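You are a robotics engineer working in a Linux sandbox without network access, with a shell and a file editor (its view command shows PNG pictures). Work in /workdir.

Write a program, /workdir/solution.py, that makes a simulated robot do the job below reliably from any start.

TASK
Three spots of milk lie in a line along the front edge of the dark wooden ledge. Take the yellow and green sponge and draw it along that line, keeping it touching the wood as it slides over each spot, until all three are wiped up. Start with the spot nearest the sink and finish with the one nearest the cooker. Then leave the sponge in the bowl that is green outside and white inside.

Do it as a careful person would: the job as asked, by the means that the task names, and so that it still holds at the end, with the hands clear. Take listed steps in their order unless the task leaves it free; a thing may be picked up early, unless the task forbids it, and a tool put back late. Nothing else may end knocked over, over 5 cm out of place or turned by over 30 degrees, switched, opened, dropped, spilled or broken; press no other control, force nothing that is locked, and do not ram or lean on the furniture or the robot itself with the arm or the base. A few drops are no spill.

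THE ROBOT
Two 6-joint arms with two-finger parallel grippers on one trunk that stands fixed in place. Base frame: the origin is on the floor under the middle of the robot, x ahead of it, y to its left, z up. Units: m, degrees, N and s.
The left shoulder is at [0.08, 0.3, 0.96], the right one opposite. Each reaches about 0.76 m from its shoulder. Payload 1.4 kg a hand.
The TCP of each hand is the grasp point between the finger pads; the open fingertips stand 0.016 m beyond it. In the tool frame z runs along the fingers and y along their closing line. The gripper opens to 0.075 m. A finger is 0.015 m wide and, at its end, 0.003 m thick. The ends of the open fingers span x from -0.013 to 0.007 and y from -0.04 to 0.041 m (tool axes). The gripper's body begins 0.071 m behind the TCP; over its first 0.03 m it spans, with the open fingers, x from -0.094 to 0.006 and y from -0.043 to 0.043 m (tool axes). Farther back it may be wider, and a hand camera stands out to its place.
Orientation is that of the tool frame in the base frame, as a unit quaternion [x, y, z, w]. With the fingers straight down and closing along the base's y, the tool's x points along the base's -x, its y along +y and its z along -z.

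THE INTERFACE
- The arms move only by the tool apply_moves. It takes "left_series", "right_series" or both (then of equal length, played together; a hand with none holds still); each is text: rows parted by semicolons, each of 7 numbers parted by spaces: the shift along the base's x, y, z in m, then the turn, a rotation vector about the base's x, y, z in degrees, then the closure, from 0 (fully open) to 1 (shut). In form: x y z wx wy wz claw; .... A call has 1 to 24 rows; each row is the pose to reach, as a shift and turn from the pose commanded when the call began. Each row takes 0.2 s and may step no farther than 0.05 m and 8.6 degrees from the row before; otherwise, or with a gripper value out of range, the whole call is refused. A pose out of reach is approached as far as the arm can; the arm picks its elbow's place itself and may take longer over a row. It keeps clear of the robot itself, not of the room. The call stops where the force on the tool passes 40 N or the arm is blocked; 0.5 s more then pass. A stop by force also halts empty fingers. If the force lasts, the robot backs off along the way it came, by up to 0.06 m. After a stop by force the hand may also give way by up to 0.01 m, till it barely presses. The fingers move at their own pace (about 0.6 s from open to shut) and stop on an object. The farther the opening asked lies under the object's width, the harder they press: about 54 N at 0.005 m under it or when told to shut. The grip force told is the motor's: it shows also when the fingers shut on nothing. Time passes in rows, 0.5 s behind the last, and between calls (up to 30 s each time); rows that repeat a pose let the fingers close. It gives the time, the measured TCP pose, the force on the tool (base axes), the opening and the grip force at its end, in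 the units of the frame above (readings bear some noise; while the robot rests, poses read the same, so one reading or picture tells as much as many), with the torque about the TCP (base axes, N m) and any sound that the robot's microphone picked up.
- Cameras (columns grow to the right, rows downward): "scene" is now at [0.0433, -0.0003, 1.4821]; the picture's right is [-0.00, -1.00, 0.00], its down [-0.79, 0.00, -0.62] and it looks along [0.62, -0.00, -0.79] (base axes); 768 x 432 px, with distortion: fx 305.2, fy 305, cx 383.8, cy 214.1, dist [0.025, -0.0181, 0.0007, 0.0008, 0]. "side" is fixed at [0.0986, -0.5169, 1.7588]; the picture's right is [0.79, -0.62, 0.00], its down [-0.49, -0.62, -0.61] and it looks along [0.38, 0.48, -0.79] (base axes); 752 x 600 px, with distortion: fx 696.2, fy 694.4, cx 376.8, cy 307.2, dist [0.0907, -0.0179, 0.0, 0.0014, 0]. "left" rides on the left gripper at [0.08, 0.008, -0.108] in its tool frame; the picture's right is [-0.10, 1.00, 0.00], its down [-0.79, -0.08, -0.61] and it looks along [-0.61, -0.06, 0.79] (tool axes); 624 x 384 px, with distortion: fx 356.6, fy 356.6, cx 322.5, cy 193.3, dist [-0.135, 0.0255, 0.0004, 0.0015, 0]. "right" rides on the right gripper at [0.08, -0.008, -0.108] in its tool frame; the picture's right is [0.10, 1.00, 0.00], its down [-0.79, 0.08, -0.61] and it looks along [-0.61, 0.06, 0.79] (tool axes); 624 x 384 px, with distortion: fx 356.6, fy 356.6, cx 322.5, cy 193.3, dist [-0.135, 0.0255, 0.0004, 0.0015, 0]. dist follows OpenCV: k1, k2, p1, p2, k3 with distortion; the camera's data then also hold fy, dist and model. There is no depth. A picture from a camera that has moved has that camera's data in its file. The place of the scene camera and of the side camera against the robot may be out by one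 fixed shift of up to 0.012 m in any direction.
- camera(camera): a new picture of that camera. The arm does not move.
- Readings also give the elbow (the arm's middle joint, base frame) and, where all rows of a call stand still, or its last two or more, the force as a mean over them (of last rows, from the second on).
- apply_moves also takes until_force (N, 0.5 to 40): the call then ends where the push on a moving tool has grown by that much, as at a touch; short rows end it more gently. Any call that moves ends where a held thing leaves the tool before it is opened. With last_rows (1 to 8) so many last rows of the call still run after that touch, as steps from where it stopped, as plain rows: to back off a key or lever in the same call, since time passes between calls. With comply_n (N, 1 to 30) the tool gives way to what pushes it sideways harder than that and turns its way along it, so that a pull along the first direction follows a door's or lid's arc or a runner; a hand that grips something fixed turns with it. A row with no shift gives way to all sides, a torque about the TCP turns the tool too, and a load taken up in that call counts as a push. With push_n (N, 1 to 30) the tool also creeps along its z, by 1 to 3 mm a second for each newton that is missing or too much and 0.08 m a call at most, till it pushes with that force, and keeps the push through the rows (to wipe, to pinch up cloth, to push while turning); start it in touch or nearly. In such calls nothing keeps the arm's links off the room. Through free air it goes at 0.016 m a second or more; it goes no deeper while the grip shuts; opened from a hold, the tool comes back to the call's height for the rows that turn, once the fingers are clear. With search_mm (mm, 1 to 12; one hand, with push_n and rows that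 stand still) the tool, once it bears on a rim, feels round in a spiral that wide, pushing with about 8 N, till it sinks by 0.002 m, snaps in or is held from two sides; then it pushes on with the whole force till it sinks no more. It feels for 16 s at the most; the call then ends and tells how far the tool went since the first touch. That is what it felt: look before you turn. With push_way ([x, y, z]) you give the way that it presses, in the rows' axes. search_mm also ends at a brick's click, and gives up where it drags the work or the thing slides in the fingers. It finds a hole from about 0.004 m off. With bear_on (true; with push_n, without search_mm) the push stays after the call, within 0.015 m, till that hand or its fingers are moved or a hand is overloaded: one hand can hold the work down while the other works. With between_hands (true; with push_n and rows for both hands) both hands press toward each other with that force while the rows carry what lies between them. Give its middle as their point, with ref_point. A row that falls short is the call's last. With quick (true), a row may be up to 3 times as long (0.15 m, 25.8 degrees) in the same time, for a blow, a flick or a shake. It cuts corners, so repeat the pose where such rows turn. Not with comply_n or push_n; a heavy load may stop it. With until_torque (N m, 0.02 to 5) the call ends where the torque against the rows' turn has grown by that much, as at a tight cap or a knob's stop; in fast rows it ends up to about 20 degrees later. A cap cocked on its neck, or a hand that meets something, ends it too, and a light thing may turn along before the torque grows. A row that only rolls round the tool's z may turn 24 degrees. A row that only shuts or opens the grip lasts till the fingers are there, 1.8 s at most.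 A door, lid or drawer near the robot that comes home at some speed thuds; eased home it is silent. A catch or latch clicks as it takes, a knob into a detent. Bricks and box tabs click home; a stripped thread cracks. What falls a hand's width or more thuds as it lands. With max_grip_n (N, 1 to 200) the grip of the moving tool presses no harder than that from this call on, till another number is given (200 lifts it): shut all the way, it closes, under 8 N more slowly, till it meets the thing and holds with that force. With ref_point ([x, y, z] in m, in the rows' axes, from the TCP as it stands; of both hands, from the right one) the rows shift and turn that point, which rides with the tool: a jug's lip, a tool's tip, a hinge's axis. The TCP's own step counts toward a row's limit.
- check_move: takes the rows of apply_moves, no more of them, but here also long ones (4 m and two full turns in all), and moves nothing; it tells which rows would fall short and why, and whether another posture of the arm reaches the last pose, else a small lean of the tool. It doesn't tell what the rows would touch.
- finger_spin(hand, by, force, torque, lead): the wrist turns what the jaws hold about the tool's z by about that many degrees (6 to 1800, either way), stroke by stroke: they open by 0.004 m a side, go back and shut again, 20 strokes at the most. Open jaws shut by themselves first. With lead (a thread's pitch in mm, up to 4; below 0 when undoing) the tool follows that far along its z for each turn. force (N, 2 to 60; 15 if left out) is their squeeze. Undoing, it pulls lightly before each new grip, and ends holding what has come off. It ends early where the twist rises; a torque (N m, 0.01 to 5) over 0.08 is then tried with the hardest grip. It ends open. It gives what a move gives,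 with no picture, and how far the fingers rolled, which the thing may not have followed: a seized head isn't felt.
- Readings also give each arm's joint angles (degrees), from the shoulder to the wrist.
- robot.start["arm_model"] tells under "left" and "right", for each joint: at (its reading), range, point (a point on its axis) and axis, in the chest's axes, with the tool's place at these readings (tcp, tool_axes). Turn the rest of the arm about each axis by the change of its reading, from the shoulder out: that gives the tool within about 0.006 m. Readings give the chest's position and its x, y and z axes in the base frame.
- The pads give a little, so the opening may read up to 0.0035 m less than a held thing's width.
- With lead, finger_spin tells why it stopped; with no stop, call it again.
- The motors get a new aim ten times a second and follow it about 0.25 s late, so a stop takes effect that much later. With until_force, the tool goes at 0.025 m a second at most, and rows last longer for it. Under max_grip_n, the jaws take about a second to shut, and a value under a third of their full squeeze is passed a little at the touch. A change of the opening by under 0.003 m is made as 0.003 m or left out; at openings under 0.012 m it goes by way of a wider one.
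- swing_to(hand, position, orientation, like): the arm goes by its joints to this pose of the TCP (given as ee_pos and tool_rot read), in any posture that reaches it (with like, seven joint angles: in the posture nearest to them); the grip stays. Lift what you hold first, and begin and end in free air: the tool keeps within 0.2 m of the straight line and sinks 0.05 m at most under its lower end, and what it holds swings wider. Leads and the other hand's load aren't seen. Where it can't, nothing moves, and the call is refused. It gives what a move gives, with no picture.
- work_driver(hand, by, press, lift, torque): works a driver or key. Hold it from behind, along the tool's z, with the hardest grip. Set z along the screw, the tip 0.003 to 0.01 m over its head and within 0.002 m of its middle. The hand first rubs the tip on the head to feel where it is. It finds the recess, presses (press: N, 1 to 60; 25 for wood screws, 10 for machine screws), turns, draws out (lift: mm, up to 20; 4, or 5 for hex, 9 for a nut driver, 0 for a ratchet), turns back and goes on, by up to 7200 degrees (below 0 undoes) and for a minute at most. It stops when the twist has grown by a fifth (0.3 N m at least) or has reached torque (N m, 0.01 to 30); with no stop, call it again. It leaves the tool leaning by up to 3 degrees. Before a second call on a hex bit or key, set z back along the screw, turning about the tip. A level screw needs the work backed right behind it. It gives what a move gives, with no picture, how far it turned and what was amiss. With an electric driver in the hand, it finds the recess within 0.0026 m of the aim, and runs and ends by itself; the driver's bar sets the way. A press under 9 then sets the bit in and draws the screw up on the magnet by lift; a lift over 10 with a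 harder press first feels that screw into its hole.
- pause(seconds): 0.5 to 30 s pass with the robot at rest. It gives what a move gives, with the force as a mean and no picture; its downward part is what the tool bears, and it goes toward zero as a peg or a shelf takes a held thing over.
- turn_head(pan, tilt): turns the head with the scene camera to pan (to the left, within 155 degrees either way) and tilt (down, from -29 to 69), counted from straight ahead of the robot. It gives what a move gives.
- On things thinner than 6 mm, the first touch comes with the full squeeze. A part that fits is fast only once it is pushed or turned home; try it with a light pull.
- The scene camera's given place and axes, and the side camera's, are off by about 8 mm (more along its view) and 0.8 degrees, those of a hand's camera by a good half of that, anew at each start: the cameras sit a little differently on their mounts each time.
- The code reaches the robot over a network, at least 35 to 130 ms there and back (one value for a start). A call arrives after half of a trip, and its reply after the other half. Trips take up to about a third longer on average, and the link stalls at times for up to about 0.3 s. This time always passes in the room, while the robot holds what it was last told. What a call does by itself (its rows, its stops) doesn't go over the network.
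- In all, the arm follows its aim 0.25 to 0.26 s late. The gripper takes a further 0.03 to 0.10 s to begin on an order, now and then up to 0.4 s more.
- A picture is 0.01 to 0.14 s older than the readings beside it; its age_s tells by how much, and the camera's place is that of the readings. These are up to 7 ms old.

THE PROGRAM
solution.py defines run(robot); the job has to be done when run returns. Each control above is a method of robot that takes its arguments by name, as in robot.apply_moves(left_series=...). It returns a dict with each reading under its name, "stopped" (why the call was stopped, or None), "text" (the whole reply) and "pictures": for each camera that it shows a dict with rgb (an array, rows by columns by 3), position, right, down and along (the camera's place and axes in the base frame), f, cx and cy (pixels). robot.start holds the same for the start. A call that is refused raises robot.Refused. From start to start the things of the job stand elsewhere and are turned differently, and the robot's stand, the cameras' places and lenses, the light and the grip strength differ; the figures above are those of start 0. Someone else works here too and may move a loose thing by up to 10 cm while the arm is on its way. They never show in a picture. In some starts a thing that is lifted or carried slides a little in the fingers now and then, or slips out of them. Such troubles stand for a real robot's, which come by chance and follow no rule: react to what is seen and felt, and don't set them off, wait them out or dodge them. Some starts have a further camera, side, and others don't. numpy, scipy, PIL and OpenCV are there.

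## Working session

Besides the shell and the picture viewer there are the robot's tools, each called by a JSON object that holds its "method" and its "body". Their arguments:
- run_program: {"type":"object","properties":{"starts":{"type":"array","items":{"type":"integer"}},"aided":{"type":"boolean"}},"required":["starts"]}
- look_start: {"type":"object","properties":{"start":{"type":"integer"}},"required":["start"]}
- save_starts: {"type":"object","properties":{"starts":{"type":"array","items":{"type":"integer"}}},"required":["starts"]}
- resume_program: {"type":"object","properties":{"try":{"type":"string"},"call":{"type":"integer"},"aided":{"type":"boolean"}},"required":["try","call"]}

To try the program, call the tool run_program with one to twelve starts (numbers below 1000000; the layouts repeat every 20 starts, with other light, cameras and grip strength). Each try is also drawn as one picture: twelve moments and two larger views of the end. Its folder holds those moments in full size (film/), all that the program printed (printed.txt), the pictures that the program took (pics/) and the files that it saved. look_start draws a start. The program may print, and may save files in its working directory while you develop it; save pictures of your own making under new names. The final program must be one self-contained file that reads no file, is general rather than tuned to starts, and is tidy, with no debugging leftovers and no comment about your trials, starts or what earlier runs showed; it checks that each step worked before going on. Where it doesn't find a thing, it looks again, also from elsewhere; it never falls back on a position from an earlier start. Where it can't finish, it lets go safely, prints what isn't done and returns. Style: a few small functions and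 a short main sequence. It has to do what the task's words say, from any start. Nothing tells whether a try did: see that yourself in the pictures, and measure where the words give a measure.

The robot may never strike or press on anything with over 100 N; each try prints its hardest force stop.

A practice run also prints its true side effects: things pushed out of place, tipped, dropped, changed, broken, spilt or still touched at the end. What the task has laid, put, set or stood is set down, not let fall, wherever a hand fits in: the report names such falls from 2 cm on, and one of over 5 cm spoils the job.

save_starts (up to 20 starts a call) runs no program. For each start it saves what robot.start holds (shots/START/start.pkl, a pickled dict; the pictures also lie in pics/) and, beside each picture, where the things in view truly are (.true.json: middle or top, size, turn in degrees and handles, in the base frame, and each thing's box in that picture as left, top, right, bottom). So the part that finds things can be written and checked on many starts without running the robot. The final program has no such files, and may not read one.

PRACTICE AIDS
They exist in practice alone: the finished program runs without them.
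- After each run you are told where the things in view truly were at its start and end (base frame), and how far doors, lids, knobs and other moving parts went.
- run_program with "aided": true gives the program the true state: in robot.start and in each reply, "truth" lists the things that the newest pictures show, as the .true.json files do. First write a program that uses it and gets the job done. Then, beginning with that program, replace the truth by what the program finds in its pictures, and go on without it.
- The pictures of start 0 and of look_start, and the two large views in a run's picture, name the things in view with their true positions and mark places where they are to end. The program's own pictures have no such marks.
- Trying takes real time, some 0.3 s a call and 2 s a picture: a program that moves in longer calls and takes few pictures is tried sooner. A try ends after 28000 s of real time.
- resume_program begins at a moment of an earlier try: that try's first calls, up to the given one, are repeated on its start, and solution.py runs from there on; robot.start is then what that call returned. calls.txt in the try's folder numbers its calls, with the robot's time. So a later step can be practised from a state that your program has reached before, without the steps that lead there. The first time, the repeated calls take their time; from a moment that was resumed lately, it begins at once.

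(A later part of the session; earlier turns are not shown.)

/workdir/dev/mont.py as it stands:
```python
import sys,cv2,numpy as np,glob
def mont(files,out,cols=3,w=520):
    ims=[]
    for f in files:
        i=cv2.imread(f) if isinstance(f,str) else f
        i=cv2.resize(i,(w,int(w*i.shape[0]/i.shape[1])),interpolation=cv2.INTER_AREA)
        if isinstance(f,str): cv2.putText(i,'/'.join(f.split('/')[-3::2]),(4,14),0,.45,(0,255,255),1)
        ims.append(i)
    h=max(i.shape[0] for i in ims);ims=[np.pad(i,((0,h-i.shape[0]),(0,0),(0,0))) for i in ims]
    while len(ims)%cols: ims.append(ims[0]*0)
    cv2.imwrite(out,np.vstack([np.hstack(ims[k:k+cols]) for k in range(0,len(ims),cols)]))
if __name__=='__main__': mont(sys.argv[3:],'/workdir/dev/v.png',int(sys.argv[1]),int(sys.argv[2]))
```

```bash
cd /workdir; cat dev/p4_job.py; cat dev/p9_dev.py; cat dev/build.sh
```

```text
# ---------------------------------------------------------------- the steps

SQUEEZE = 0.62           # the share of its width that the gripped sponge keeps
PRESS = 0.009            # how far the wiping arm aims below where the wood stops it
HEAD_ANGLES = ((5, 52), (-10, 56), (20, 48), (5, 60))
Scene = namedtuple("Scene", "sponge bowl spots milk view")


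def survey(robot, spots):
    """Finds the things, turning the head if one is missing. The sponge is None once it is in the bowl."""
    for pan, tilt in HEAD_ANGLES:
        robot.turn_head(pan=pan, tilt=tilt)
        view = head_view(robot)
        bowl, line = find_bowl(view), find_spots(view) if spots is None else spots
        if bowl is None or line is None:
            continue
        milk = [p.mean(0) for p in find_milk(view) if flat_distance(line, p.mean(0)).min() < 0.05]
        if sponge_in_bowl(view, bowl):
            return Scene(None, bowl, line, milk, view)
        sponge = find_sponge(view, bowl)
        if sponge:
            return Scene(sponge, bowl, line, milk, view)
    raise Setback("the sponge, the bowl or the three spots cannot be seen")


def head_view(robot):
    return View(robot.camera(camera="scene")["pictures"]["scene"])


def approach(arm, held, scene):
    """Brings the open fingers just over the sponge, guided by the hand camera; returns the pose of the grip."""
    (grip, sponge), bowl = held, scene.bowl
    grasp, ready = hand_at(grip, sponge.p, sponge.yaw), poised(grip, sponge.p, sponge.yaw)
    arm.travel(raised(arm, ready, 0.025), bowl, LEDGE_Z + sponge_size(sponge.rest)[2] + 0.015)
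    arm.sight(sponge, 0.045)
    if min(arm.room(pose, bowl) for pose in (ready, grasp)) < -0.003:
        raise Setback("the sponge is out of reach for this grip")
    for _ in range(4):
        arm.settle(ready)
        arm.sight(sponge, 0.014)
        if abs((arm.pose.p - ready.p) @ ready.R[:, 1]) < (JAW - sponge_size(sponge.rest)[1]) / 2 - 0.0025:
            break
    if rearranged(scene.view, head_view(arm.robot), sponge.p):
        raise Setback("the sponge has been moved")
    return grasp


def take(arm, held, scene):
    grasp = approach(arm, held, scene)
    arm.settle(grasp, step=0.01)
    arm.set_jaws(SQUEEZE * sponge_size(held.sponge.rest)[1])
    if not arm.gripping:
        raise Setback("the fingers did not get the sponge")
    arm.held = held
    arm.move(moved(grasp, UP * 0.015))
    arm.settle(raised(arm, grasp))


def drag(arm, held, place, yaw, scene):
    """Slides the sponge to the place under both fingertips."""
    press = approach(arm, held, scene)
    arm.set_jaws(0.055)
    arm.move(press, step=0.008)
    note("pressed", arm)
    arm.move(hand_at(held.grip, place, yaw), step=0.008)
    note("dragged", arm)
    arm.move(moved(arm.pose, UP * 0.015), step=0.015)


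def withdraw(arm, bowl):
    """Opens the fingers, draws them back and parks the arm."""
    arm.held = None
    if arm.claw:
        arm.set_jaws(JAW)
    if flat_distance(arm.pose.p, arm.home.p) > 0.03:
        clear = drawn_back(arm.pose, SPONGE_SIZE[2])
        arm.move(clear, raised(arm, clear), step=0.015)
        arm.travel(arm.home, bowl, LEDGE_Z + 0.075)


def lay(arm, place, yaw, bowl):
    down = hand_at(arm.held.grip, place, yaw)
    arm.travel(raised(arm, down), bowl, LEDGE_Z + 0.015)
    arm.move(moved(down, UP * 0.01), step=0.015)
    arm.settle(down)
    withdraw(arm, bowl)


def align(arm, view, most=0.06):
    """Sets the arm's offset right by where the head camera sees the held sponge."""
    shift = track_sponge(view, held_sponge(arm.pose, arm.held))
    note("align", shift, "believed", held_sponge(arm.pose, arm.held).p)
    if shift is not None and np.linalg.norm(shift) < most:
        arm.offset = arm.offset - shift


def lane(arm, scene):
    """Poses that carry the sponge past the milk, as far behind it as the arm reaches."""
    for back, pitch in itertools.product((0.095, 0.08, 0.06, 0.04, 0.02, 0), (0, 5, 10)):
        places = scene.spots[[-1, 0]] + [[back, -0.04, LIFT], [back, 0.06, LIFT]]
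        poses = [hand_at(arm.held.grip, p + UP * 0.0005 * pitch, bearing(-arm.inward(p)), pitch) for p in places]
        if min(arm.room(pose, scene.bowl) for pose in poses) > 0.008:
            break
    note("lane", back, pitch)
    return poses


def touch_down(arm, pose):
    """Lowers the sponge till the wood holds the hand back; returns how far under this pose the arm then aims."""
    arm.settle(moved(pose, UP * 0.006))
    free_lag = max(arm.reading.p[2] - arm.aim.p[2], 0)
    for _ in range(14):
        arm.play([moved(arm.aim, UP * -0.004)] * 2)
        if arm.reading.p[2] - arm.aim.p[2] > free_lag + PRESS:
            return pose.p[2] + arm.offset[2] - arm.aim.p[2]
    raise Setback("the sponge did not meet the wood")


def wipe(arm, scene):
    """Draws the held sponge over the three spots in one stroke, from the sink to the cooker."""
    grip = arm.held.grip
    costs, yaws = wipe_costs(arm, grip, scene.spots, scene.bowl)
    yaw = yaws[costs[:, 0].argmin()]
    first, *others = (hand_at(grip, place, yaw) for place in stroke(scene.spots, yaw))
    behind = lane(arm, scene)
    arm.travel(behind[0], scene.bowl, LEDGE_Z + 0.015)
    arm.move(behind[1], moved(first, UP * LIFT))
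    arm.settle(moved(first, UP * 0.015))
    align(arm, head_view(arm.robot))
    depth = touch_down(arm, first)
    note("depth", depth, yaw)
    for pose in others:
        arm.move(moved(pose, UP * -depth), step=0.01)
        note("stroke", arm)
        depth += np.clip(PRESS - (arm.reading.p[2] - arm.aim.p[2]), -0.002, 0.004)
        align(arm, head_view(arm.robot), 0.02)
    arm.move(moved(arm.pose, UP * 0.01), raised(arm, arm.pose), step=0.015)


def serve(arm, bowl):
    """Sets the held sponge down in the bowl, once the bowl is seen to be right under it."""
    for _ in range(3):
        costs, ways = bowl_costs(arm, arm.held.grip, bowl)
        if not np.isfinite(costs).any():
            break
        over, down = in_bowl(arm.held.grip, bowl, *ways[costs[:, 0].argmin()])
        arm.travel(over, bowl, LEDGE_Z + 0.015)
        arm.settle(over)
        view = head_view(arm.robot)
        before, bowl = bowl, find_bowl(view)
        note("bowl over", bowl, before, ways[costs[:, 0].argmin()], costs.min())
        if bowl is None:
            break
        if flat_distance(bowl, before) < 0.015:
            align(arm, view)
            arm.settle(moved(over, bowl - before))
            arm.move(moved(down, bowl - before), step=0.008)
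            note("down", arm)
            return withdraw(arm, bowl)
    raise Setback("the bowl is not where the hand can serve it")


def wiping_costs(arm, scene):
    return wipe_costs(arm, pinches(scene.sponge), scene.spots, scene.bowl)[0].min(0)


def serving_costs(arm, scene):
    return bowl_costs(arm, pinches(scene.sponge), scene.bowl)[0].min(0)


def fetch(arm, other, scene, use_cost):
    """Takes the sponge with a grip fit for its use and returns True, or else moves it to a handier place."""
    cost, held = grasps(arm, pinches(scene.sponge), scene, use_cost)[0]
    offers = handover_places(arm, use_cost, scene, scene.sponge.p)
    relays = handover_places(other, np.full(len(use_cost), offers[2].min(initial=np.inf) + 0.7), scene, scene.sponge.p)
    carry = best_transfer((arm, other), pinches(scene.sponge), scene, offers)
    slide = best_transfer((arm, other), presses(scene.sponge), scene, [np.concatenate(both) for both in zip(offers, relays)])
    note("fetch", arm.side, cost, held, "\n[        carry", carry, "\n[        slide", slide)
    if cost < min(carry[0], slide[0] + 0.4) + 0.7:
        take(arm, held, scene)
        return True
    if carry[0] < slide[0] + 0.4:
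        _, giver, held, place, yaw = carry
        take(giver, held, scene)
        lay(giver, place, yaw, scene.bowl)
    elif np.isfinite(slide[0]):
        drag(*slide[1:], scene)
    else:
        raise Setback("neither arm can get at the sponge")
    return False


def hand_over(giver, taker, scene):
    clean = scene._replace(milk=[])
    offers = handover_places(taker, serving_costs(taker, scene), clean, giver.pose.p)
    cost, place, yaw = best_handover(giver, giver.held.grip, offers, scene.bowl)
    note("hand over", cost, place, yaw)
    if not np.isfinite(cost):
        place, yaw = scene.spots[-1], 0
    lay(giver, place, yaw, scene.bowl)


def clear_hands(arms, scene):
    """Lays down what is still held and parks both arms, so that the head camera sees the whole ledge."""
    for arm in arms:
        if arm.held:
            lay(arm, arm.held.sponge.p, arm.held.sponge.yaw, scene.bowl)
        withdraw(arm, scene and scene.bowl)


def run(robot):
    arms = left, right = Arm(robot, "left"), Arm(robot, "right")
    for arm in arms:
        arm.move(Pose(arm.pose.p + [-0.015, 0, 0.08], tool(0, 10)), arm.home)
    scene, strokes = None, 0
    for rounds_left in reversed(range(16)):
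        try:
            clear_hands(arms, scene)
            scene = survey(robot, scene and scene.spots)
            note("scene", scene)
            if scene.sponge is None or not rounds_left:
                break
            if strokes == 0 or scene.milk and strokes < 3:
                if fetch(left, right, scene, wiping_costs(left, scene)):
                    wipe(left, scene)
                    strokes += 1
                    hand_over(left, right, scene)
            elif fetch(right, left, scene, serving_costs(right, scene)):
                serve(right, scene.bowl)
        except (Setback, robot.Refused) as setback:
            print("Setback:", setback)
            note("Setback:", setback)
    if not scene or scene.milk or not strokes:
        print("Not done: the milk is not all wiped up.")
    if not scene or scene.sponge:
        print("Not done: the sponge is not in the bowl.")


# ---------------------------------------------------------------- development only
import pickle, traceback
np.set_printoptions(precision=4, suppress=True, linewidth=220)
LOG, CLOCK, LINES = [], [0.0], []


def log(*a):
    LINES.append(' '.join(map(str, a)))


def fmt(v):
    if isinstance(v, Arm):
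        r, d = v.reply, v.side
        return (f"{d} pose={v.pose.p} ang={tool_angles(v.pose.R).round(1)} lag={((v.reading.p - v.aim.p) * 1000).round(1)} "
                f"F={r[d + '_contact_force']} w={r[d + '_gripper_width']} gf={r[d + '_gripper_force']}")
    if isinstance(v, Held):
        return f"Held(ang={tool_angles(v.grip.R).round(0)} p={v.grip.p} yaw={v.sponge.yaw:.0f} rest={v.sponge.rest})"
    if isinstance(v, Scene):
        return f"sponge={v.sponge} bowl={v.bowl} spots={v.spots[:, :2].round(3).tolist()} milk={len(v.milk)}"
    if isinstance(v, tuple):
        return "(" + ", ".join(a.side if isinstance(a, Arm) else fmt(a) for a in v) + ")"
    return f"{v:.3f}" if isinstance(v, float) else str(v)


def note(*values):
    log(f"[{CLOCK[0]:6.1f}]", *map(fmt, values))


class Spy:
    def __init__(self, robot):
        self.robot, self.start, self.Refused, self.n = robot, robot.start, robot.Refused, 0

    def __getattr__(self, name):
        def call(**kw):
            r = getattr(self.robot, name)(**kw)
            self.n += 1
            CLOCK[0] = r.get("clock", CLOCK[0])
            if name == "camera":
                LOG.append((self.n, kw["camera"], r))
                line = ""
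                for t in r.get("truth") or []:
                    if t["name"] == "sponge":
                        c = np.array(t["corners"])[:, :2]
                        e = sorted([c[1] - c[0], c[2] - c[1]], key=lambda v: -np.linalg.norm(v))[0]
                        line += f" sponge {t['centre']} yaw {(bearing(e) + 90) % 180 - 90:.0f} top {t['top_z']}"
                    if t["name"] == "cereal bowl":
                        line += f" bowl {t['centre']}"
                log(f"         #{self.n} pic {len(LOG) - 1} {kw['camera']}{line}")
            elif name == "apply_moves":
                d = next(k for k in kw if k.endswith("_series"))[:-7]
                extra = [l for l in r["text"].split("\n") if l and not l.startswith(("left", "right", "chest", "head", "clock"))]
                log(f"         #{self.n} {d[0]} rows={kw[d + '_series'].count(';') + 1} t={r['clock']:.1f} p={r[d + '_ee_pos']} "
                      f"ang={tool_angles(Rotation.from_quat(r[d + '_tool_rot']).as_matrix()).round(1)} F={r[d + '_contact_force']} "
                      f"w={r[d + '_gripper_width']} gf={r[d + '_gripper_force']} {r['stopped'] or ''} {extra or ''}")
            return r
        return call


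def _wrap():
    sight = Arm.sight

    def spy_sight(self, *a, **k):
        before = self.offset
        try:
            return sight(self, *a, **k)
        finally:
            note("sight", "offset", (self.offset * 1000).round(1), "twist", rotvec(self.twist).round(1), "share", SHARE[0], self)
    Arm.sight = spy_sight
    refine = SpongeFit.refine

    def spy_refine(self, *a, **k):
        out = refine(self, *a, **k)
        SHARE[0] = float(out[1])
        return out
    SpongeFit.refine = spy_refine


SHARE = [0.0]
_wrap()
_run = run


def run(robot):
    try:
        _run(Spy(robot))
    except Exception:
        print(traceback.format_exc())
    finally:
        open("log.txt", "w").write("\n".join(LINES) + "\n")
        pickle.dump([robot.start] + LOG, open("log.pkl", "wb"))


SABOTAGE = True
_approach, _play, _count, _trouble = approach, Arm.play, [0, 0], [None]
_run2 = run


def run(robot):
    if SABOTAGE:
        rng = np.random.default_rng(int(robot.start["pictures"]["scene"]["rgb"].sum()))
        _trouble[0] = ("roll", rng.integers(1, 3)) if rng.random() < 0.4 else ("slip", rng.integers(2, 42))
        note("SABOTAGE plan", _trouble[0])
    _run2(robot)


def approach(arm, held, scene):
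    grasp = _approach(arm, held, scene)
    _count[0] += abs(tool_angles(held.grip.R)[0]) < 5
    if _trouble[0] == ("roll", _count[0]):
        _trouble[0] = None
        note("SABOTAGE roll")
        side = grasp.R[:, 1] * 0.0065
        arm.settle(moved(arm.pose, side))
        return moved(grasp, side)
    return grasp


def spy_play(self, poses, *a):
    if self.held:
        _count[1] += 1
        if _trouble[0] == ("slip", _count[1]):
            note("SABOTAGE slip", self)
            held, claw, self.held, self.claw = self.held, self.claw, None, 0.0
            _play(self, poses[:max(1, len(poses) // 2)])
            self.held, self.claw, poses = held, claw, poses[len(poses) // 2:]
    return _play(self, poses, *a)


Arm.play = spy_play
#!/bin/bash
cd /workdir/dev
cat p1_vision.py p2_arm.py p3_plan.py p4_job.py p9_dev.py > ../solution.py
python -m py_compile ../solution.py && wc -l ../solution.py
```

```bash
cd /workdir; ls runs | tr '\n' ' '; cat dev/brief.sh; cat dev/summ.py; cat dev/t16.py; cat dev/t11.py
```

```text
002_start2 003_start2 004_start2 005_start1 005_start11 005_start18 005_start4 006_start0 006_start1 006_start10 006_start3 006_start4 006_start5 006_start6 006_start7 006_start8 006_start9 007_start11 007_start12 007_start13 007_start14 007_start15 007_start16 007_start17 007_start18 007_start19 007_start2 007_start4 008_start20 008_start21 008_start23 008_start24 008_start27 008_start28 008_start30 008_start32 008_start35 008_start36 008_start38 008_start44 009_start42 009_start45 009_start46 009_start48 009_start49 009_start50 009_start52 009_start54 009_start56 009_start58 009_start59 009_start60 #!/bin/bash
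# brief.sh RUNDIR... : notes and stops only
for d in "$@"; do echo "=== $d"; f=$d/log.txt; [ -f $f ] || f=$d/printed.txt; grep -E '^\[|Setback|Traceback|Error|stopped|File|Not done|not done' $f | grep -v ' sight ' | cut -c1-${W:-230}; done
# summ.py RUNDIR...: one line per try from the dev log
import sys,re,numpy as np
for d in sys.argv[1:]:
    L=open(d+'/log.txt').read().split('\n')
    pics=[l for l in L if ' pic ' in l]
    bowls=[np.array(eval(m.group(1))) for l in pics if (m:=re.search(r'bowl (\[.*?\])',l))]
    mv=max((np.linalg.norm(b-bowls[0]) for b in bowls),default=0)
    scenes=[l for l in L if '] scene ' in l]
    acts=''
    for l in L:
        if '] scene ' in l: acts+=' |'+('S' if 'rest=90' in l else 'U' if 'rest=180' in l else '')+l.split('milk=')[1]
        elif '] pressed' in l: acts+='D'
        elif '] depth' in l: acts+='W'
        elif '] down' in l: acts+='B'
        elif 'SABOTAGE' in l: acts+='('+l.split('SABOTAGE ')[1][:4]+')'
        elif 'Setback:' in l: acts+='!'
        elif 'left the tool' in l and 'rows=1 ' not in l: acts+='~'
    sh=[float(m.group(1)) for l in L if (m:=re.search(r'share ([\d.]+)',l))]
    print(d.split('/')[-1],f'bowl moved {mv:.3f} minshare {min(sh,default=0):.2f}',acts)
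# crops of head pictures round the ledge: t16.py RUN:idx,.. ...
import sys,pickle,numpy as np,cv2
exec(open('p1_vision.py').read())
from mont import mont
ims=[]
for arg in sys.argv[1:]:
    run,idx=arg.split(':');L=pickle.load(open(f'../runs/{run}/log.pkl','rb'))[1:]
    for i in map(int,idx.split(',')):
        p=L[i][2]['pictures']['scene'];v=View(p);u=v.project(np.array([.53,.1,.91])).astype(int)
        im=cv2.resize(p['rgb'][max(0,u[1]-65):u[1]+55,u[0]-170:u[0]+170,::-1],None,fx=2,fy=2,interpolation=cv2.INTER_CUBIC)
        cv2.putText(im,f'{run}:{i} milk {[len(m) for m in find_milk(v)]}',(4,16),0,.5,(0,255,255),1);ims.append(im)
mont(ims,'v.png',2,680)
# check track_sponge against truth at every align: t11.py RUNDIR...
import sys,re,numpy as np,pickle,cv2,os
exec(open('p1_vision.py').read()+open('p2_arm.py').read())
np.set_printoptions(suppress=True)
num=lambda s:np.array([float(x) for x in re.findall(r'-?\d+\.?\d*(?:e-?\d+)?',s)])
old=track_sponge
def new(view, pose):
    across, along = combinations(np.linspace(-1.4, 1.4, 15), np.linspace(-1.75, 1.75, 8))
    inside = np.maximum(np.abs(across), np.abs(along)) < 0.95
    end = np.column_stack([0 * along - SPONGE_SIZE[0] / 2, 0.031 * across, 0.013 * along - 0.0045])
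    top = np.column_stack([0.007 * along - 0.04, 0.031 * across, 0 * along + 0.014])
    shifts = flat_shifts(0.05, 51)
    green, yellow = (view.sample(mask.astype(np.float32), pose.p + face @ pose.R.T + shifts[:, None])
                     for mask, face in zip(view.colours(), (top, end)))
    sides = np.abs(across) > 1.1
    score = yellow[:, inside].mean(1) - yellow[:, ~inside].mean(1)
    both = score + W*(green[:, inside].mean(1) - green[:, sides].mean(1))
    best = both > both.max() - 0.02
    return shifts[best].mean(0) if score[best].max() > 0.4 else None
data=[]
for d in sys.argv[1:]:
    f=d+'/log.txt' if os.path.exists(d+'/log.txt') else d+'/printed.txt'
    L=open(f).read().split('\n');log=pickle.load(open(d+'/log.pkl','rb'))[1:]
    ref=None
    for i,l in enumerate(L):
        if '] scene ' in l and 'None' not in l:
            m=re.search(r'sponge (\[.*?\])',L[i-1])
            if m: ref=num(l.split('array(')[1])[:2]-num(m.group(1))[:2]
        if ' rows=' in l: ang=num(l.split('ang=')[1])[:3]
        if '] sight' in l: tw=from_rotvec(num(l.split('twist')[1])[:3])
        if '] fetch' in l: lean=num(l.split('ang=')[1])[:3]
        if '] align' in l:
            serve='bowl over' in L[i-1]
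            m=re.search(r'pic (\d+) scene sponge (\[.*?\]).*bowl (\[.*?\])',L[i-1-serve])
            if not m: continue
            r=log[int(m.group(1))][2];side='right' if serve else 'left'
            R=tw@tool(*ang)@tool(*lean).T
            bel=num(l.split('believed')[1])[:3]
            rf=num(L[i-1].split('over')[1])[:2]-num(m.group(3))[:2] if serve else ref
            data.append((d[-11:],serve,View(r['pictures']['scene']),Pose(bel,R),num(m.group(2))[:2]+rf))
for name,fn,W in (('old',old,0),('new',new,.5),('new',new,1)):
    for serve in (True,False):
        E=[];miss=0
        for d,s,v,p,t in data:
            if s!=serve: continue
            sh=fn(v,p)
            if sh is None: miss+=1;continue
            E.append((p.p+sh)[:2]-t)
        E=np.array(E)*1e3;print(name,W,'serve' if serve else 'wipe',len(E),'miss',miss,'mean',E.mean(0).round(1),'sd',E.std(0).round(1),'max',np.abs(E).max(0).round())
```

```bash
cd /workdir; cut -c1-230 runs/009_start48/log.txt | head -120
```

```text
[   0.0] SABOTAGE plan (slip, 11)
         #1 l rows=10 t=3.6 p=[0.2453, 0.4795, 1.0173] ang=[30.2 19.8  0.1] F=[-2.2, -2.8, -3.3] w=0.0751 gf=0.0  
         #2 r rows=7 t=5.6 p=[0.2715, -0.3987, 1.018] ang=[-10.2  19.6   0.1] F=[-1.6, 0.8, -4.8] w=0.0751 gf=0.0  
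         #4 pic 0 scene sponge [0.517, -0.097, 0.926] yaw -3 top 0.942 bowl [0.65, -0.242, 0.944]
[   6.9] scene sponge=Sponge(p=array([ 0.5328, -0.0957,  0.91  ]), yaw=-2.4886822701728666, rest=0) bowl=[ 0.67  -0.245  0.978] spots=[[0.546, 0.301], [0.548, 0.179], [0.545, 0.054]] milk=3
[   6.9] fetch left 2.527 Held(ang=[-0. 45. -5.] p=[-0.024   0.      0.0252] yaw=-2 rest=0) 
[        carry (0.568, right, Held(ang=[-0. 34.  0.] p=[-0.004   0.      0.0242] yaw=-2 rest=0), [ 0.5163 -0.06    0.91  ], -20.000) 
[        slide (1.074, right, Held(ang=[65. 38.  0.] p=[-0.0018  0.008   0.0309] yaw=-2 rest=0), [ 0.5163 -0.06    0.91  ], -50.000)
         #5 r rows=13 t=12.4 p=[0.4771, -0.1092, 0.9973] ang=[-2.1 33.8  0.3] F=[-6.0, -3.5, -3.1] w=0.0751 gf=0.2  
         #6 pic 1 right sponge [0.517, -0.097, 0.926] yaw -3 top 0.942 bowl [0.65, -0.242, 0.944]
[  12.4] sight offset [-6.  -2.4 -4.6] twist [ 1.7 -2.4 -1.3] share 1.000 right pose=[ 0.4831 -0.1068  1.0019] ang=[-3.4 36.1  2.1] lag=[-1.5 -2.1  4.1] F=[-6.0, -3.5, -3.1] w=0.0751 gf=0.2
         #7 r rows=3 t=14.0 p=[0.498, -0.0978, 0.9658] ang=[-1.5 31.8 -1.5] F=[-6.3, -3.7, -2.3] w=0.0751 gf=0.1  
         #8 r rows=2 t=15.0 p=[0.4988, -0.0975, 0.9636] ang=[-1.4 31.6 -1.5] F=[-4.4, -3.3, -1.4] w=0.0751 gf=0.1  
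         #9 pic 2 right sponge [0.517, -0.097, 0.926] yaw -3 top 0.942 bowl [0.65, -0.242, 0.944]
[  15.0] sight offset [-8.  -1.6 -4.3] twist [ 1.6 -2.3 -1.4] share 0.964 right pose=[ 0.5068 -0.0959  0.9679] ang=[-2.8 33.8  0.2] lag=[-2.7 -1.3  1.9] F=[-4.4, -3.3, -1.4] w=0.0751 gf=0.1
         #10 pic 3 scene sponge [0.517, -0.097, 0.926] yaw -3 top 0.942 bowl [0.65, -0.242, 0.944]
         #11 r rows=4 t=17.1 p=[0.5178, -0.0957, 0.9364] ang=[-1.2 32.1 -1.7] F=[1.7, 2.4, 1.6] w=0.0751 gf=0.0  
         #12 r rows=2 t=18.1 p=[0.5214, -0.0974, 0.9331] ang=[-1.2 32.3 -1.6] F=[-0.2, 0.0, 0.7] w=0.0751 gf=0.1  
         #13 r rows=2 t=19.1 p=[0.5219, -0.0972, 0.9291] ang=[-1.2 32.3 -1.6] F=[-0.6, 0.0, 1.8] w=0.0751 gf=0.1  
         #14 r rows=1 t=20.2 p=[0.5235, -0.0965, 0.9288] ang=[-1.3 32.7 -1.4] F=[1.1, 0.9, 3.0] w=0.0426 gf=8.8  
         #15 r rows=1 t=21.6 p=[0.5182, -0.0984, 0.941] ang=[-1.1 31.2 -2.2] F=[0.1, 0.4, 0.5] w=0.0409 gf=7.9 stopped in row 1 (right hand): the held thing left the tool; the commanded pose is now the measured one ['stopped in ro
         #16 r rows=1 t=22.5 p=[0.5185, -0.0988, 0.9415] ang=[-1.1 31.2 -1.9] F=[-4.4, -1.5, -1.4] w=0.0409 gf=7.7  
         #17 r rows=3 t=23.7 p=[0.4948, -0.109, 0.9558] ang=[-0.9 31.2 -1.9] F=[7.0, 3.1, 1.9] w=0.0409 gf=7.8  
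         #18 r rows=2 t=24.8 p=[0.4942, -0.1094, 0.9584] ang=[-1.  31.3 -1.9] F=[-0.8, 0.2, -1.2] w=0.0409 gf=7.6  
         #19 r rows=3 t=26.0 p=[0.4771, -0.0756, 0.961] ang=[-18.1  32.4  -1.8] F=[2.0, 1.8, 1.4] w=0.0409 gf=7.6  
         #20 r rows=3 t=27.2 p=[0.5018, -0.0607, 0.9417] ang=[-18.2  32.6  -1.6] F=[-9.2, -6.5, -3.7] w=0.0409 gf=8.1  
         #21 r rows=1 t=28.1 p=[0.5034, -0.0587, 0.935] ang=[-18.3  32.6  -1.5] F=[0.2, 0.5, 0.9] w=0.0409 gf=7.1  
         #22 r rows=2 t=29.1 p=[0.5046, -0.0596, 0.9319] ang=[-18.4  32.7  -1.4] F=[2.6, 2.4, 3.0] w=0.0409 gf=7.9  
         #23 r rows=1 t=30.1 p=[0.504, -0.0601, 0.9296] ang=[-18.4  32.5  -1.7] F=[0.7, 2.0, 1.0] w=0.0751 gf=0.0  
         #24 r rows=7 t=32.2 p=[0.4596, -0.0657, 0.9914] ang=[-18.2  32.1  -1.5] F=[5.1, 3.9, 2.3] w=0.0751 gf=0.1  
         #25 r rows=14 t=35.6 p=[0.2652, -0.4018, 1.0146] ang=[-8.9 18.2 -2.4] F=[-1.0, 1.9, -1.7] w=0.0751 gf=0.0  
         #27 pic 4 scene sponge [0.496, -0.058, 0.926] yaw -17 top 0.942 bowl [0.65, -0.242, 0.944]
[  36.8] scene sponge=Sponge(p=array([ 0.5105, -0.0543,  0.91  ]), yaw=163.66492329127666, rest=0) bowl=[ 0.67  -0.244  0.978] spots=[[0.546, 0.301], [0.548, 0.179], [0.545, 0.054]] milk=3
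[  36.8] fetch left 0.357 Held(ang=[-0. 38.  0.] p=[-0.004   0.      0.0239] yaw=-16 rest=0) 
[        carry (0.506, right, Held(ang=[-0. 34.  0.] p=[-0.004   0.      0.0242] yaw=-16 rest=0), [ 0.5163 -0.06    0.91  ], -20.000) 
[        slide (0.512, right, Held(ang=[90. 38.  0.] p=[-0.      0.0075  0.0309] yaw=-16 rest=0), [ 0.5163 -0.06    0.91  ], -50.000)
         #28 l rows=19 t=43.3 p=[0.4541, -0.0251, 0.9953] ang=[-15.7  38.2  -0.4] F=[-7.9, 7.9, -5.3] w=0.0751 gf=0.1  
         #29 pic 5 left sponge [0.496, -0.058, 0.926] yaw -17 top 0.942 bowl [0.65, -0.242, 0.944]
[  43.3] sight offset [-4.6 -4.  -5.8] twist [ 0.2 -3.   0.8] share 0.971 left pose=[ 0.4587 -0.0211  1.0011] ang=[-14.9  41.1   0.6] lag=[-3.9  1.6  2.4] F=[-7.9, 7.9, -5.3] w=0.0751 gf=0.1
         #30 l rows=3 t=44.9 p=[0.4719, -0.0485, 0.9646] ang=[-16.6  35.8  -0.8] F=[-6.3, 6.5, -4.0] w=0.0751 gf=0.0  
         #31 l rows=2 t=45.9 p=[0.4751, -0.0507, 0.9621] ang=[-16.6  35.8  -0.9] F=[-4.9, 4.5, -2.1] w=0.0751 gf=0.1  
         #32 pic 6 left sponge [0.496, -0.058, 0.926] yaw -17 top 0.942 bowl [0.65, -0.242, 0.944]
[  45.9] sight offset [-5.1 -1.9 -4.8] twist [ 0.  -3.1  0. ] share 0.964 left pose=[ 0.4802 -0.0488  0.9669] ang=[-16.6  38.8  -0. ] lag=[-5.5  0.2  2. ] F=[-4.9, 4.5, -2.1] w=0.0751 gf=0.1
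         #33 l rows=1 t=47.1 p=[0.4734, -0.05, 0.9602] ang=[-16.4  35.4  -0.7] F=[7.8, -6.9, 2.4] w=0.0751 gf=0.0  
         #34 l rows=2 t=48.2 p=[0.4738, -0.0461, 0.9591] ang=[-16.2  34.9  -0.6] F=[-1.3, 0.0, -0.1] w=0.0751 gf=0.1  
         #35 l rows=2 t=49.2 p=[0.4766, -0.0472, 0.9712] ang=[-16.1  35.6  -0.9] F=[-3.8, 3.5, -1.5] w=0.0751 gf=0.1  
         #36 l rows=2 t=50.2 p=[0.4767, -0.0477, 0.969] ang=[-16.1  35.8  -1. ] F=[0.4, -0.7, 1.7] w=0.0751 gf=0.1  
         #37 pic 7 left sponge [0.496, -0.058, 0.926] yaw -17 top 0.942 bowl [0.65, -0.242, 0.944]
[  50.2] sight offset [-4.9 -1.7 -5.1] twist [ 0.1 -3.1  0. ] share 0.979 left pose=[ 0.4816 -0.046   0.9741] ang=[-16.1  38.7   0. ] lag=[-3.3 -0.5  6.7] F=[0.4, -0.7, 1.7] w=0.0751 gf=0.1
         #38 pic 8 scene sponge [0.496, -0.058, 0.926] yaw -17 top 0.942 bowl [0.65, -0.242, 0.944]
         #39 l rows=5 t=52.5 p=[0.4947, -0.0535, 0.9297] ang=[-15.8  34.9  -0.3] F=[-6.9, 5.7, -1.6] w=0.0751 gf=0.1  
         #40 l rows=2 t=53.5 p=[0.5033, -0.0579, 0.9304] ang=[-15.8  35.7  -0.8] F=[-6.2, 4.8, -0.7] w=0.0751 gf=0.1  
         #41 l rows=2 t=54.5 p=[0.5036, -0.0567, 0.9268] ang=[-15.8  35.6  -0.8] F=[4.2, -5.0, 3.2] w=0.0751 gf=0.0  
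         #42 l rows=2 t=55.6 p=[0.5036, -0.0564, 0.9268] ang=[-15.9  35.8  -1. ] F=[5.3, -5.3, 1.8] w=0.0751 gf=0.1  
         #43 l rows=1 t=56.8 p=[0.5041, -0.0563, 0.9271] ang=[-16.1  35.9  -1.2] F=[2.3, -2.0, 1.5] w=0.0426 gf=8.0  
         #44 l rows=1 t=58.5 p=[0.5, -0.0553, 0.94] ang=[-16.3  35.3  -1. ] F=[-1.2, 1.6, -0.4] w=0.0409 gf=8.5 stopped in row 1 (left hand): the held thing left the tool; the commanded pose is now the measured one ['stopped in ro
         #45 l rows=1 t=59.4 p=[0.5015, -0.0545, 0.9468] ang=[-16.2  35.5  -1. ] F=[-11.3, 9.3, -4.3] w=0.0409 gf=7.6  
[  59.4] SABOTAGE slip left pose=[ 0.5064 -0.0528  0.9519] ang=[-16.3  38.5   0. ] lag=[-0.3  0.5  3. ] F=[-11.3, 9.3, -4.3] w=0.0409 gf=7.6
         #46 l rows=1 t=60.2 p=[0.4951, -0.0489, 0.9391] ang=[-16.2  34.   -0.2] F=[7.6, -5.8, 2.0] w=0.0751 gf=0.1  
         #47 l rows=2 t=61.8 p=[0.4784, -0.0363, 0.9495] ang=[-16.4  34.1  -0.4] F=[0.2, -0.8, 1.0] w=0.0403 gf=5.9 stopped in row 2 (left hand): the held thing left the tool; the commanded pose is now the measured one ['stopped i
         #48 l rows=1 t=62.7 p=[0.478, -0.0363, 0.9502] ang=[-16.4  34.   -0.5] F=[5.3, -5.0, 1.1] w=0.0403 gf=5.3  
         #49 l rows=2 t=63.7 p=[0.4793, -0.0361, 0.9577] ang=[-16.5  34.3  -0.7] F=[-1.2, 0.9, -2.8] w=0.0403 gf=5.6  
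[  63.7] lane 0.060 10
         #50 l rows=5 t=65.4 p=[0.594, 0.0191, 0.9658] ang=[-27.4  44.8  -1.8] F=[-10.0, 5.3, -2.8] w=0.0403 gf=6.0  
         #51 l rows=18 t=69.6 p=[0.5369, 0.3931, 0.9612] ang=[-19.9  35.3  -0.9] F=[-8.9, -3.4, -3.8] w=0.0403 gf=5.8  
         #52 l rows=2 t=70.6 p=[0.5373, 0.3931, 0.951] ang=[-19.9  35.3  -0.9] F=[0.8, -0.1, 1.9] w=0.0403 gf=5.6  
         #53 l rows=2 t=71.7 p=[0.5376, 0.3936, 0.9447] ang=[-19.9  35.3  -0.9] F=[0.9, -1.1, 2.4] w=0.0403 gf=5.9  
         #54 pic 9 scene sponge [0.539, 0.393, 0.93] yaw -20 top 0.949 bowl [0.65, -0.242, 0.944]
[  71.7] align [-0.004 -0.006  0.   ] believed [0.5462 0.394  0.9434]
         #55 l rows=1 t=72.7 p=[0.5391, 0.3958, 0.9414] ang=[-20.   35.5  -1.4] F=[-4.8, -2.3, 1.4] w=0.0403 gf=5.8  
         #56 l rows=2 t=73.8 p=[0.5406, 0.3973, 0.9396] ang=[-20.2  35.6  -1.8] F=[-5.5, -2.7, 1.3] w=0.0406 gf=5.8  
         #57 l rows=2 t=74.8 p=[0.5417, 0.3984, 0.9385] ang=[-20.2  35.9  -1.8] F=[-5.4, -2.1, 2.8] w=0.0406 gf=6.2  
         #58 l rows=2 t=75.8 p=[0.5431, 0.3997, 0.9379] ang=[-20.4  36.3  -1.8] F=[-2.2, -1.4, 4.5] w=0.0406 gf=6.4  
         #59 l rows=2 t=76.9 p=[0.5441, 0.3997, 0.9361] ang=[-20.5  36.6  -1.9] F=[0.1, -1.1, 6.0] w=0.0406 gf=6.8  
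         #60 l rows=2 t=77.9 p=[0.545, 0.3998, 0.9353] ang=[-20.4  36.7  -1.8] F=[-1.3, -0.6, 5.3] w=0.0406 gf=6.4  
         #61 l rows=2 t=79.0 p=[0.5457, 0.4, 0.9334] ang=[-20.4  36.9  -1.6] F=[-2.2, -0.5, 7.1] w=0.0406 gf=6.6  
         #62 l rows=2 t=80.0 p=[0.5466, 0.3998, 0.9319] ang=[-20.6  37.2  -1.5] F=[0.3, 0.9, 8.0] w=0.0409 gf=7.6  
[  80.0] depth 0.023 -20
         #63 l rows=10 t=82.6 p=[0.5638, 0.3313, 0.9315] ang=[-18.1  40.    4.2] F=[6.9, 5.4, 6.6] w=0.0406 gf=6.7  
[  82.6] stroke left pose=[0.5647 0.327  0.9366] ang=[-17.9  43.    5.2] lag=[22.4 24.7 25.4] F=[6.9, 5.4, 6.6] w=0.0406 gf=6.7
         #64 pic 10 scene sponge [0.567, 0.337, 0.926] yaw -18 top 0.945 bowl [0.65, -0.242, 0.944]
[  82.6] align [0.0147 0.016  0.    ] believed [0.5692 0.3262 0.9305]
         #65 l rows=13 t=86.1 p=[0.5614, 0.1988, 0.9333] ang=[-18.6  40.1   2. ] F=[-5.2, 3.7, 3.3] w=0.0406 gf=6.0  
[  86.1] stroke left pose=[0.5623 0.1945 0.9384] ang=[-18.5  43.    3.1] lag=[18.  14.2 25.2] F=[-5.2, 3.7, 3.3] w=0.0406 gf=6.0
         #66 pic 11 scene sponge [0.565, 0.203, 0.926] yaw -19 top 0.945 bowl [0.65, -0.242, 0.944]
[  86.1] align [0.014 0.013 0.   ] believed [0.5667 0.1934 0.9323]
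         #67 l rows=14 t=89.7 p=[0.5428, 0.0574, 0.9351] ang=[-18.6  39.8   0.7] F=[-4.3, 5.1, 2.5] w=0.0406 gf=6.5  
[  89.7] stroke left pose=[0.5577 0.0661 0.9402] ang=[-18.5  42.7   1.8] lag=[16.4 10.8 25. ] F=[-4.3, 5.1, 2.5] w=0.0406 gf=6.5
         #68 pic 12 scene sponge [0.547, 0.06, 0.927] yaw -20 top 0.945 bowl [0.65, -0.242, 0.944]
[  89.7] align [-0.002 -0.004  0.   ] believed [0.562  0.0649 0.9341]
         #69 l rows=8 t=92.2 p=[0.5428, -0.0141, 0.9358] ang=[-18.7  38.9   0.3] F=[-5.9, 6.8, 1.1] w=0.0406 gf=6.7  
[  92.2] stroke left pose=[ 0.5557 -0.0094  0.9409] ang=[-18.7  41.8   1.4] lag=[14.7  9.7 23.7] F=[-5.9, 6.8, 1.1] w=0.0406 gf=6.7
         #70 pic 13 scene sponge [0.547, -0.012, 0.926] yaw -19 top 0.944 bowl [0.65, -0.242, 0.944]
[  92.2] align [-0.0013 -0.0027  0.    ] believed [ 0.5599 -0.0106  0.9347]
         #71 l rows=6 t=94.2 p=[0.5183, 0.005, 0.9572] ang=[-18.7  38.1   0.8] F=[6.2, -4.0, 0.1] w=0.0403 gf=5.6  
[  94.2] hand over 2.138 [ 0.5363 -0.      0.91  ] 0.000
         #72 l rows=4 t=96.2 p=[0.4954, 0.0148, 0.9588] ang=[-0.5 34.8 -0.3] F=[-5.4, 5.0, -2.9] w=0.0403 gf=5.4  
         #73 l rows=3 t=97.5 p=[0.5183, -0.0029, 0.9439] ang=[-0.4 35.1 -0.6] F=[-9.2, 7.6, -3.3] w=0.0403 gf=5.7  
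         #74 l rows=1 t=98.3 p=[0.5207, -0.0033, 0.9401] ang=[-0.3 35.6 -0.9] F=[2.4, -3.1, 4.8] w=0.0406 gf=6.0  
         #75 l rows=2 t=99.3 p=[0.5226, -0.0034, 0.9365] ang=[-0.2 36.1 -1. ] F=[3.5, -3.8, 6.9] w=0.0406 gf=7.0  
         #76 l rows=2 t=100.4 p=[0.523, -0.0028, 0.9345] ang=[-0.3 37.  -1.5] F=[2.9, -2.7, 6.8] w=0.0406 gf=7.0  
         #77 l rows=1 t=101.4 p=[0.5215, -0.0017, 0.9282] ang=[-0.2 36.3 -0.9] F=[-0.1, -1.2, 2.7] w=0.0748 gf=0.1  
         #78 l rows=7 t=103.4 p=[0.4716, 0.0137, 0.9883] ang=[-0.6 36.  -0.8] F=[8.6, -6.9, 2.2] w=0.0748 gf=0.1  
         #79 l rows=19 t=107.9 p=[0.237, 0.4771, 1.0123] ang=[30.4 17.3  1.8] F=[-2.1, -4.1, -3.8] w=0.0748 gf=0.1  
         #81 pic 14 scene sponge [0.521, -0.006, 0.926] yaw -3 top 0.942 bowl [0.65, -0.242, 0.944]
[ 109.0] scene sponge=Sponge(p=array([ 0.5361, -0.003 ,  0.91  ]), yaw=-1.5732821867568842, rest=0) bowl=[ 0.67  -0.244  0.978] spots=[[0.546, 0.301], [0.548, 0.179], [0.545, 0.054]] milk=2
[ 109.0] fetch left 0.375 Held(ang=[-0. 38.  0.] p=[-0.004   0.      0.0239] yaw=-2 rest=0) 
[        carry (0.548, left, Held(ang=[-0. 38.  0.] p=[-0.004   0.      0.0239] yaw=-2 rest=0), [ 0.5363 -0.      0.91  ], -60.000) 
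[        slide (1.135, right, Held(ang=[65. 45.  0.] p=[-0.0027  0.0061  0.0303] yaw=-2 rest=0), [ 0.5363 -0.      0.91  ], -60.000)
         #82 l rows=18 t=116.8 p=[0.4668, 0.0134, 0.9933] ang=[-1.5 34.9 -0.7] F=[-6.5, 7.5, -5.4] w=0.0748 gf=0.2  
         #83 pic 15 left sponge [0.521, -0.006, 0.926] yaw -3 top 0.942 bowl [0.65, -0.242, 0.944]
[ 116.8] sight offset [-4.5  0.1 -5.4] twist [ 0.3 -3.3  1.7] share 0.979 left pose=[0.4713 0.0133 0.9987] ang=[ 0.1 38.2 -0.3] lag=[-2.4  0.8  5.5] F=[-6.5, 7.5, -5.4] w=0.0748 gf=0.2
         #84 l rows=3 t=118.5 p=[0.4961, 0.0019, 0.9665] ang=[-2.7 34.4 -0.3] F=[-7.6, 5.3, -3.0] w=0.0748 gf=0.1  
         #85 l rows=2 t=119.5 p=[0.5033, -0.0037, 0.964] ang=[-3.  35.  -0.6] F=[-5.8, 5.0, -2.7] w=0.0748 gf=0.0  
         #86 l rows=2 t=120.5 p=[0.502, -0.0038, 0.9606] ang=[-3.  34.8 -0.4] F=[3.9, -4.1, 1.9] w=0.0748 gf=0.0  
         #87 l rows=2 t=121.6 p=[0.5014, -0.0028, 0.9585] ang=[-3.  34.4 -0.3] F=[2.6, -3.8, 1.2] w=0.0748 gf=0.0  
         #88 pic 16 left sponge [0.521, -0.006, 0.926] yaw -3 top 0.942 bowl [0.65, -0.242, 0.944]
[ 121.6] sight offset [-5.5  0.8 -5.4] twist [ 0.6 -3.1  1.2] share 0.964 left pose=[ 0.5069 -0.0036  0.9639] ang=[-1.8 37.6  0.5] lag=[-1.1 -0.1 -1.1] F=[2.6, -3.8, 1.2] w=0.0748 gf=0.0
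         #89 pic 17 scene sponge [0.521, -0.006, 0.926] yaw -3 top 0.942 bowl [0.65, -0.242, 0.944]
         #90 l rows=4 t=123.7 p=[0.5221, -0.0006, 0.9331] ang=[-2.5 34.5 -0.4] F=[-5.9, 4.8, -2.0] w=0.0748 gf=0.1  
```

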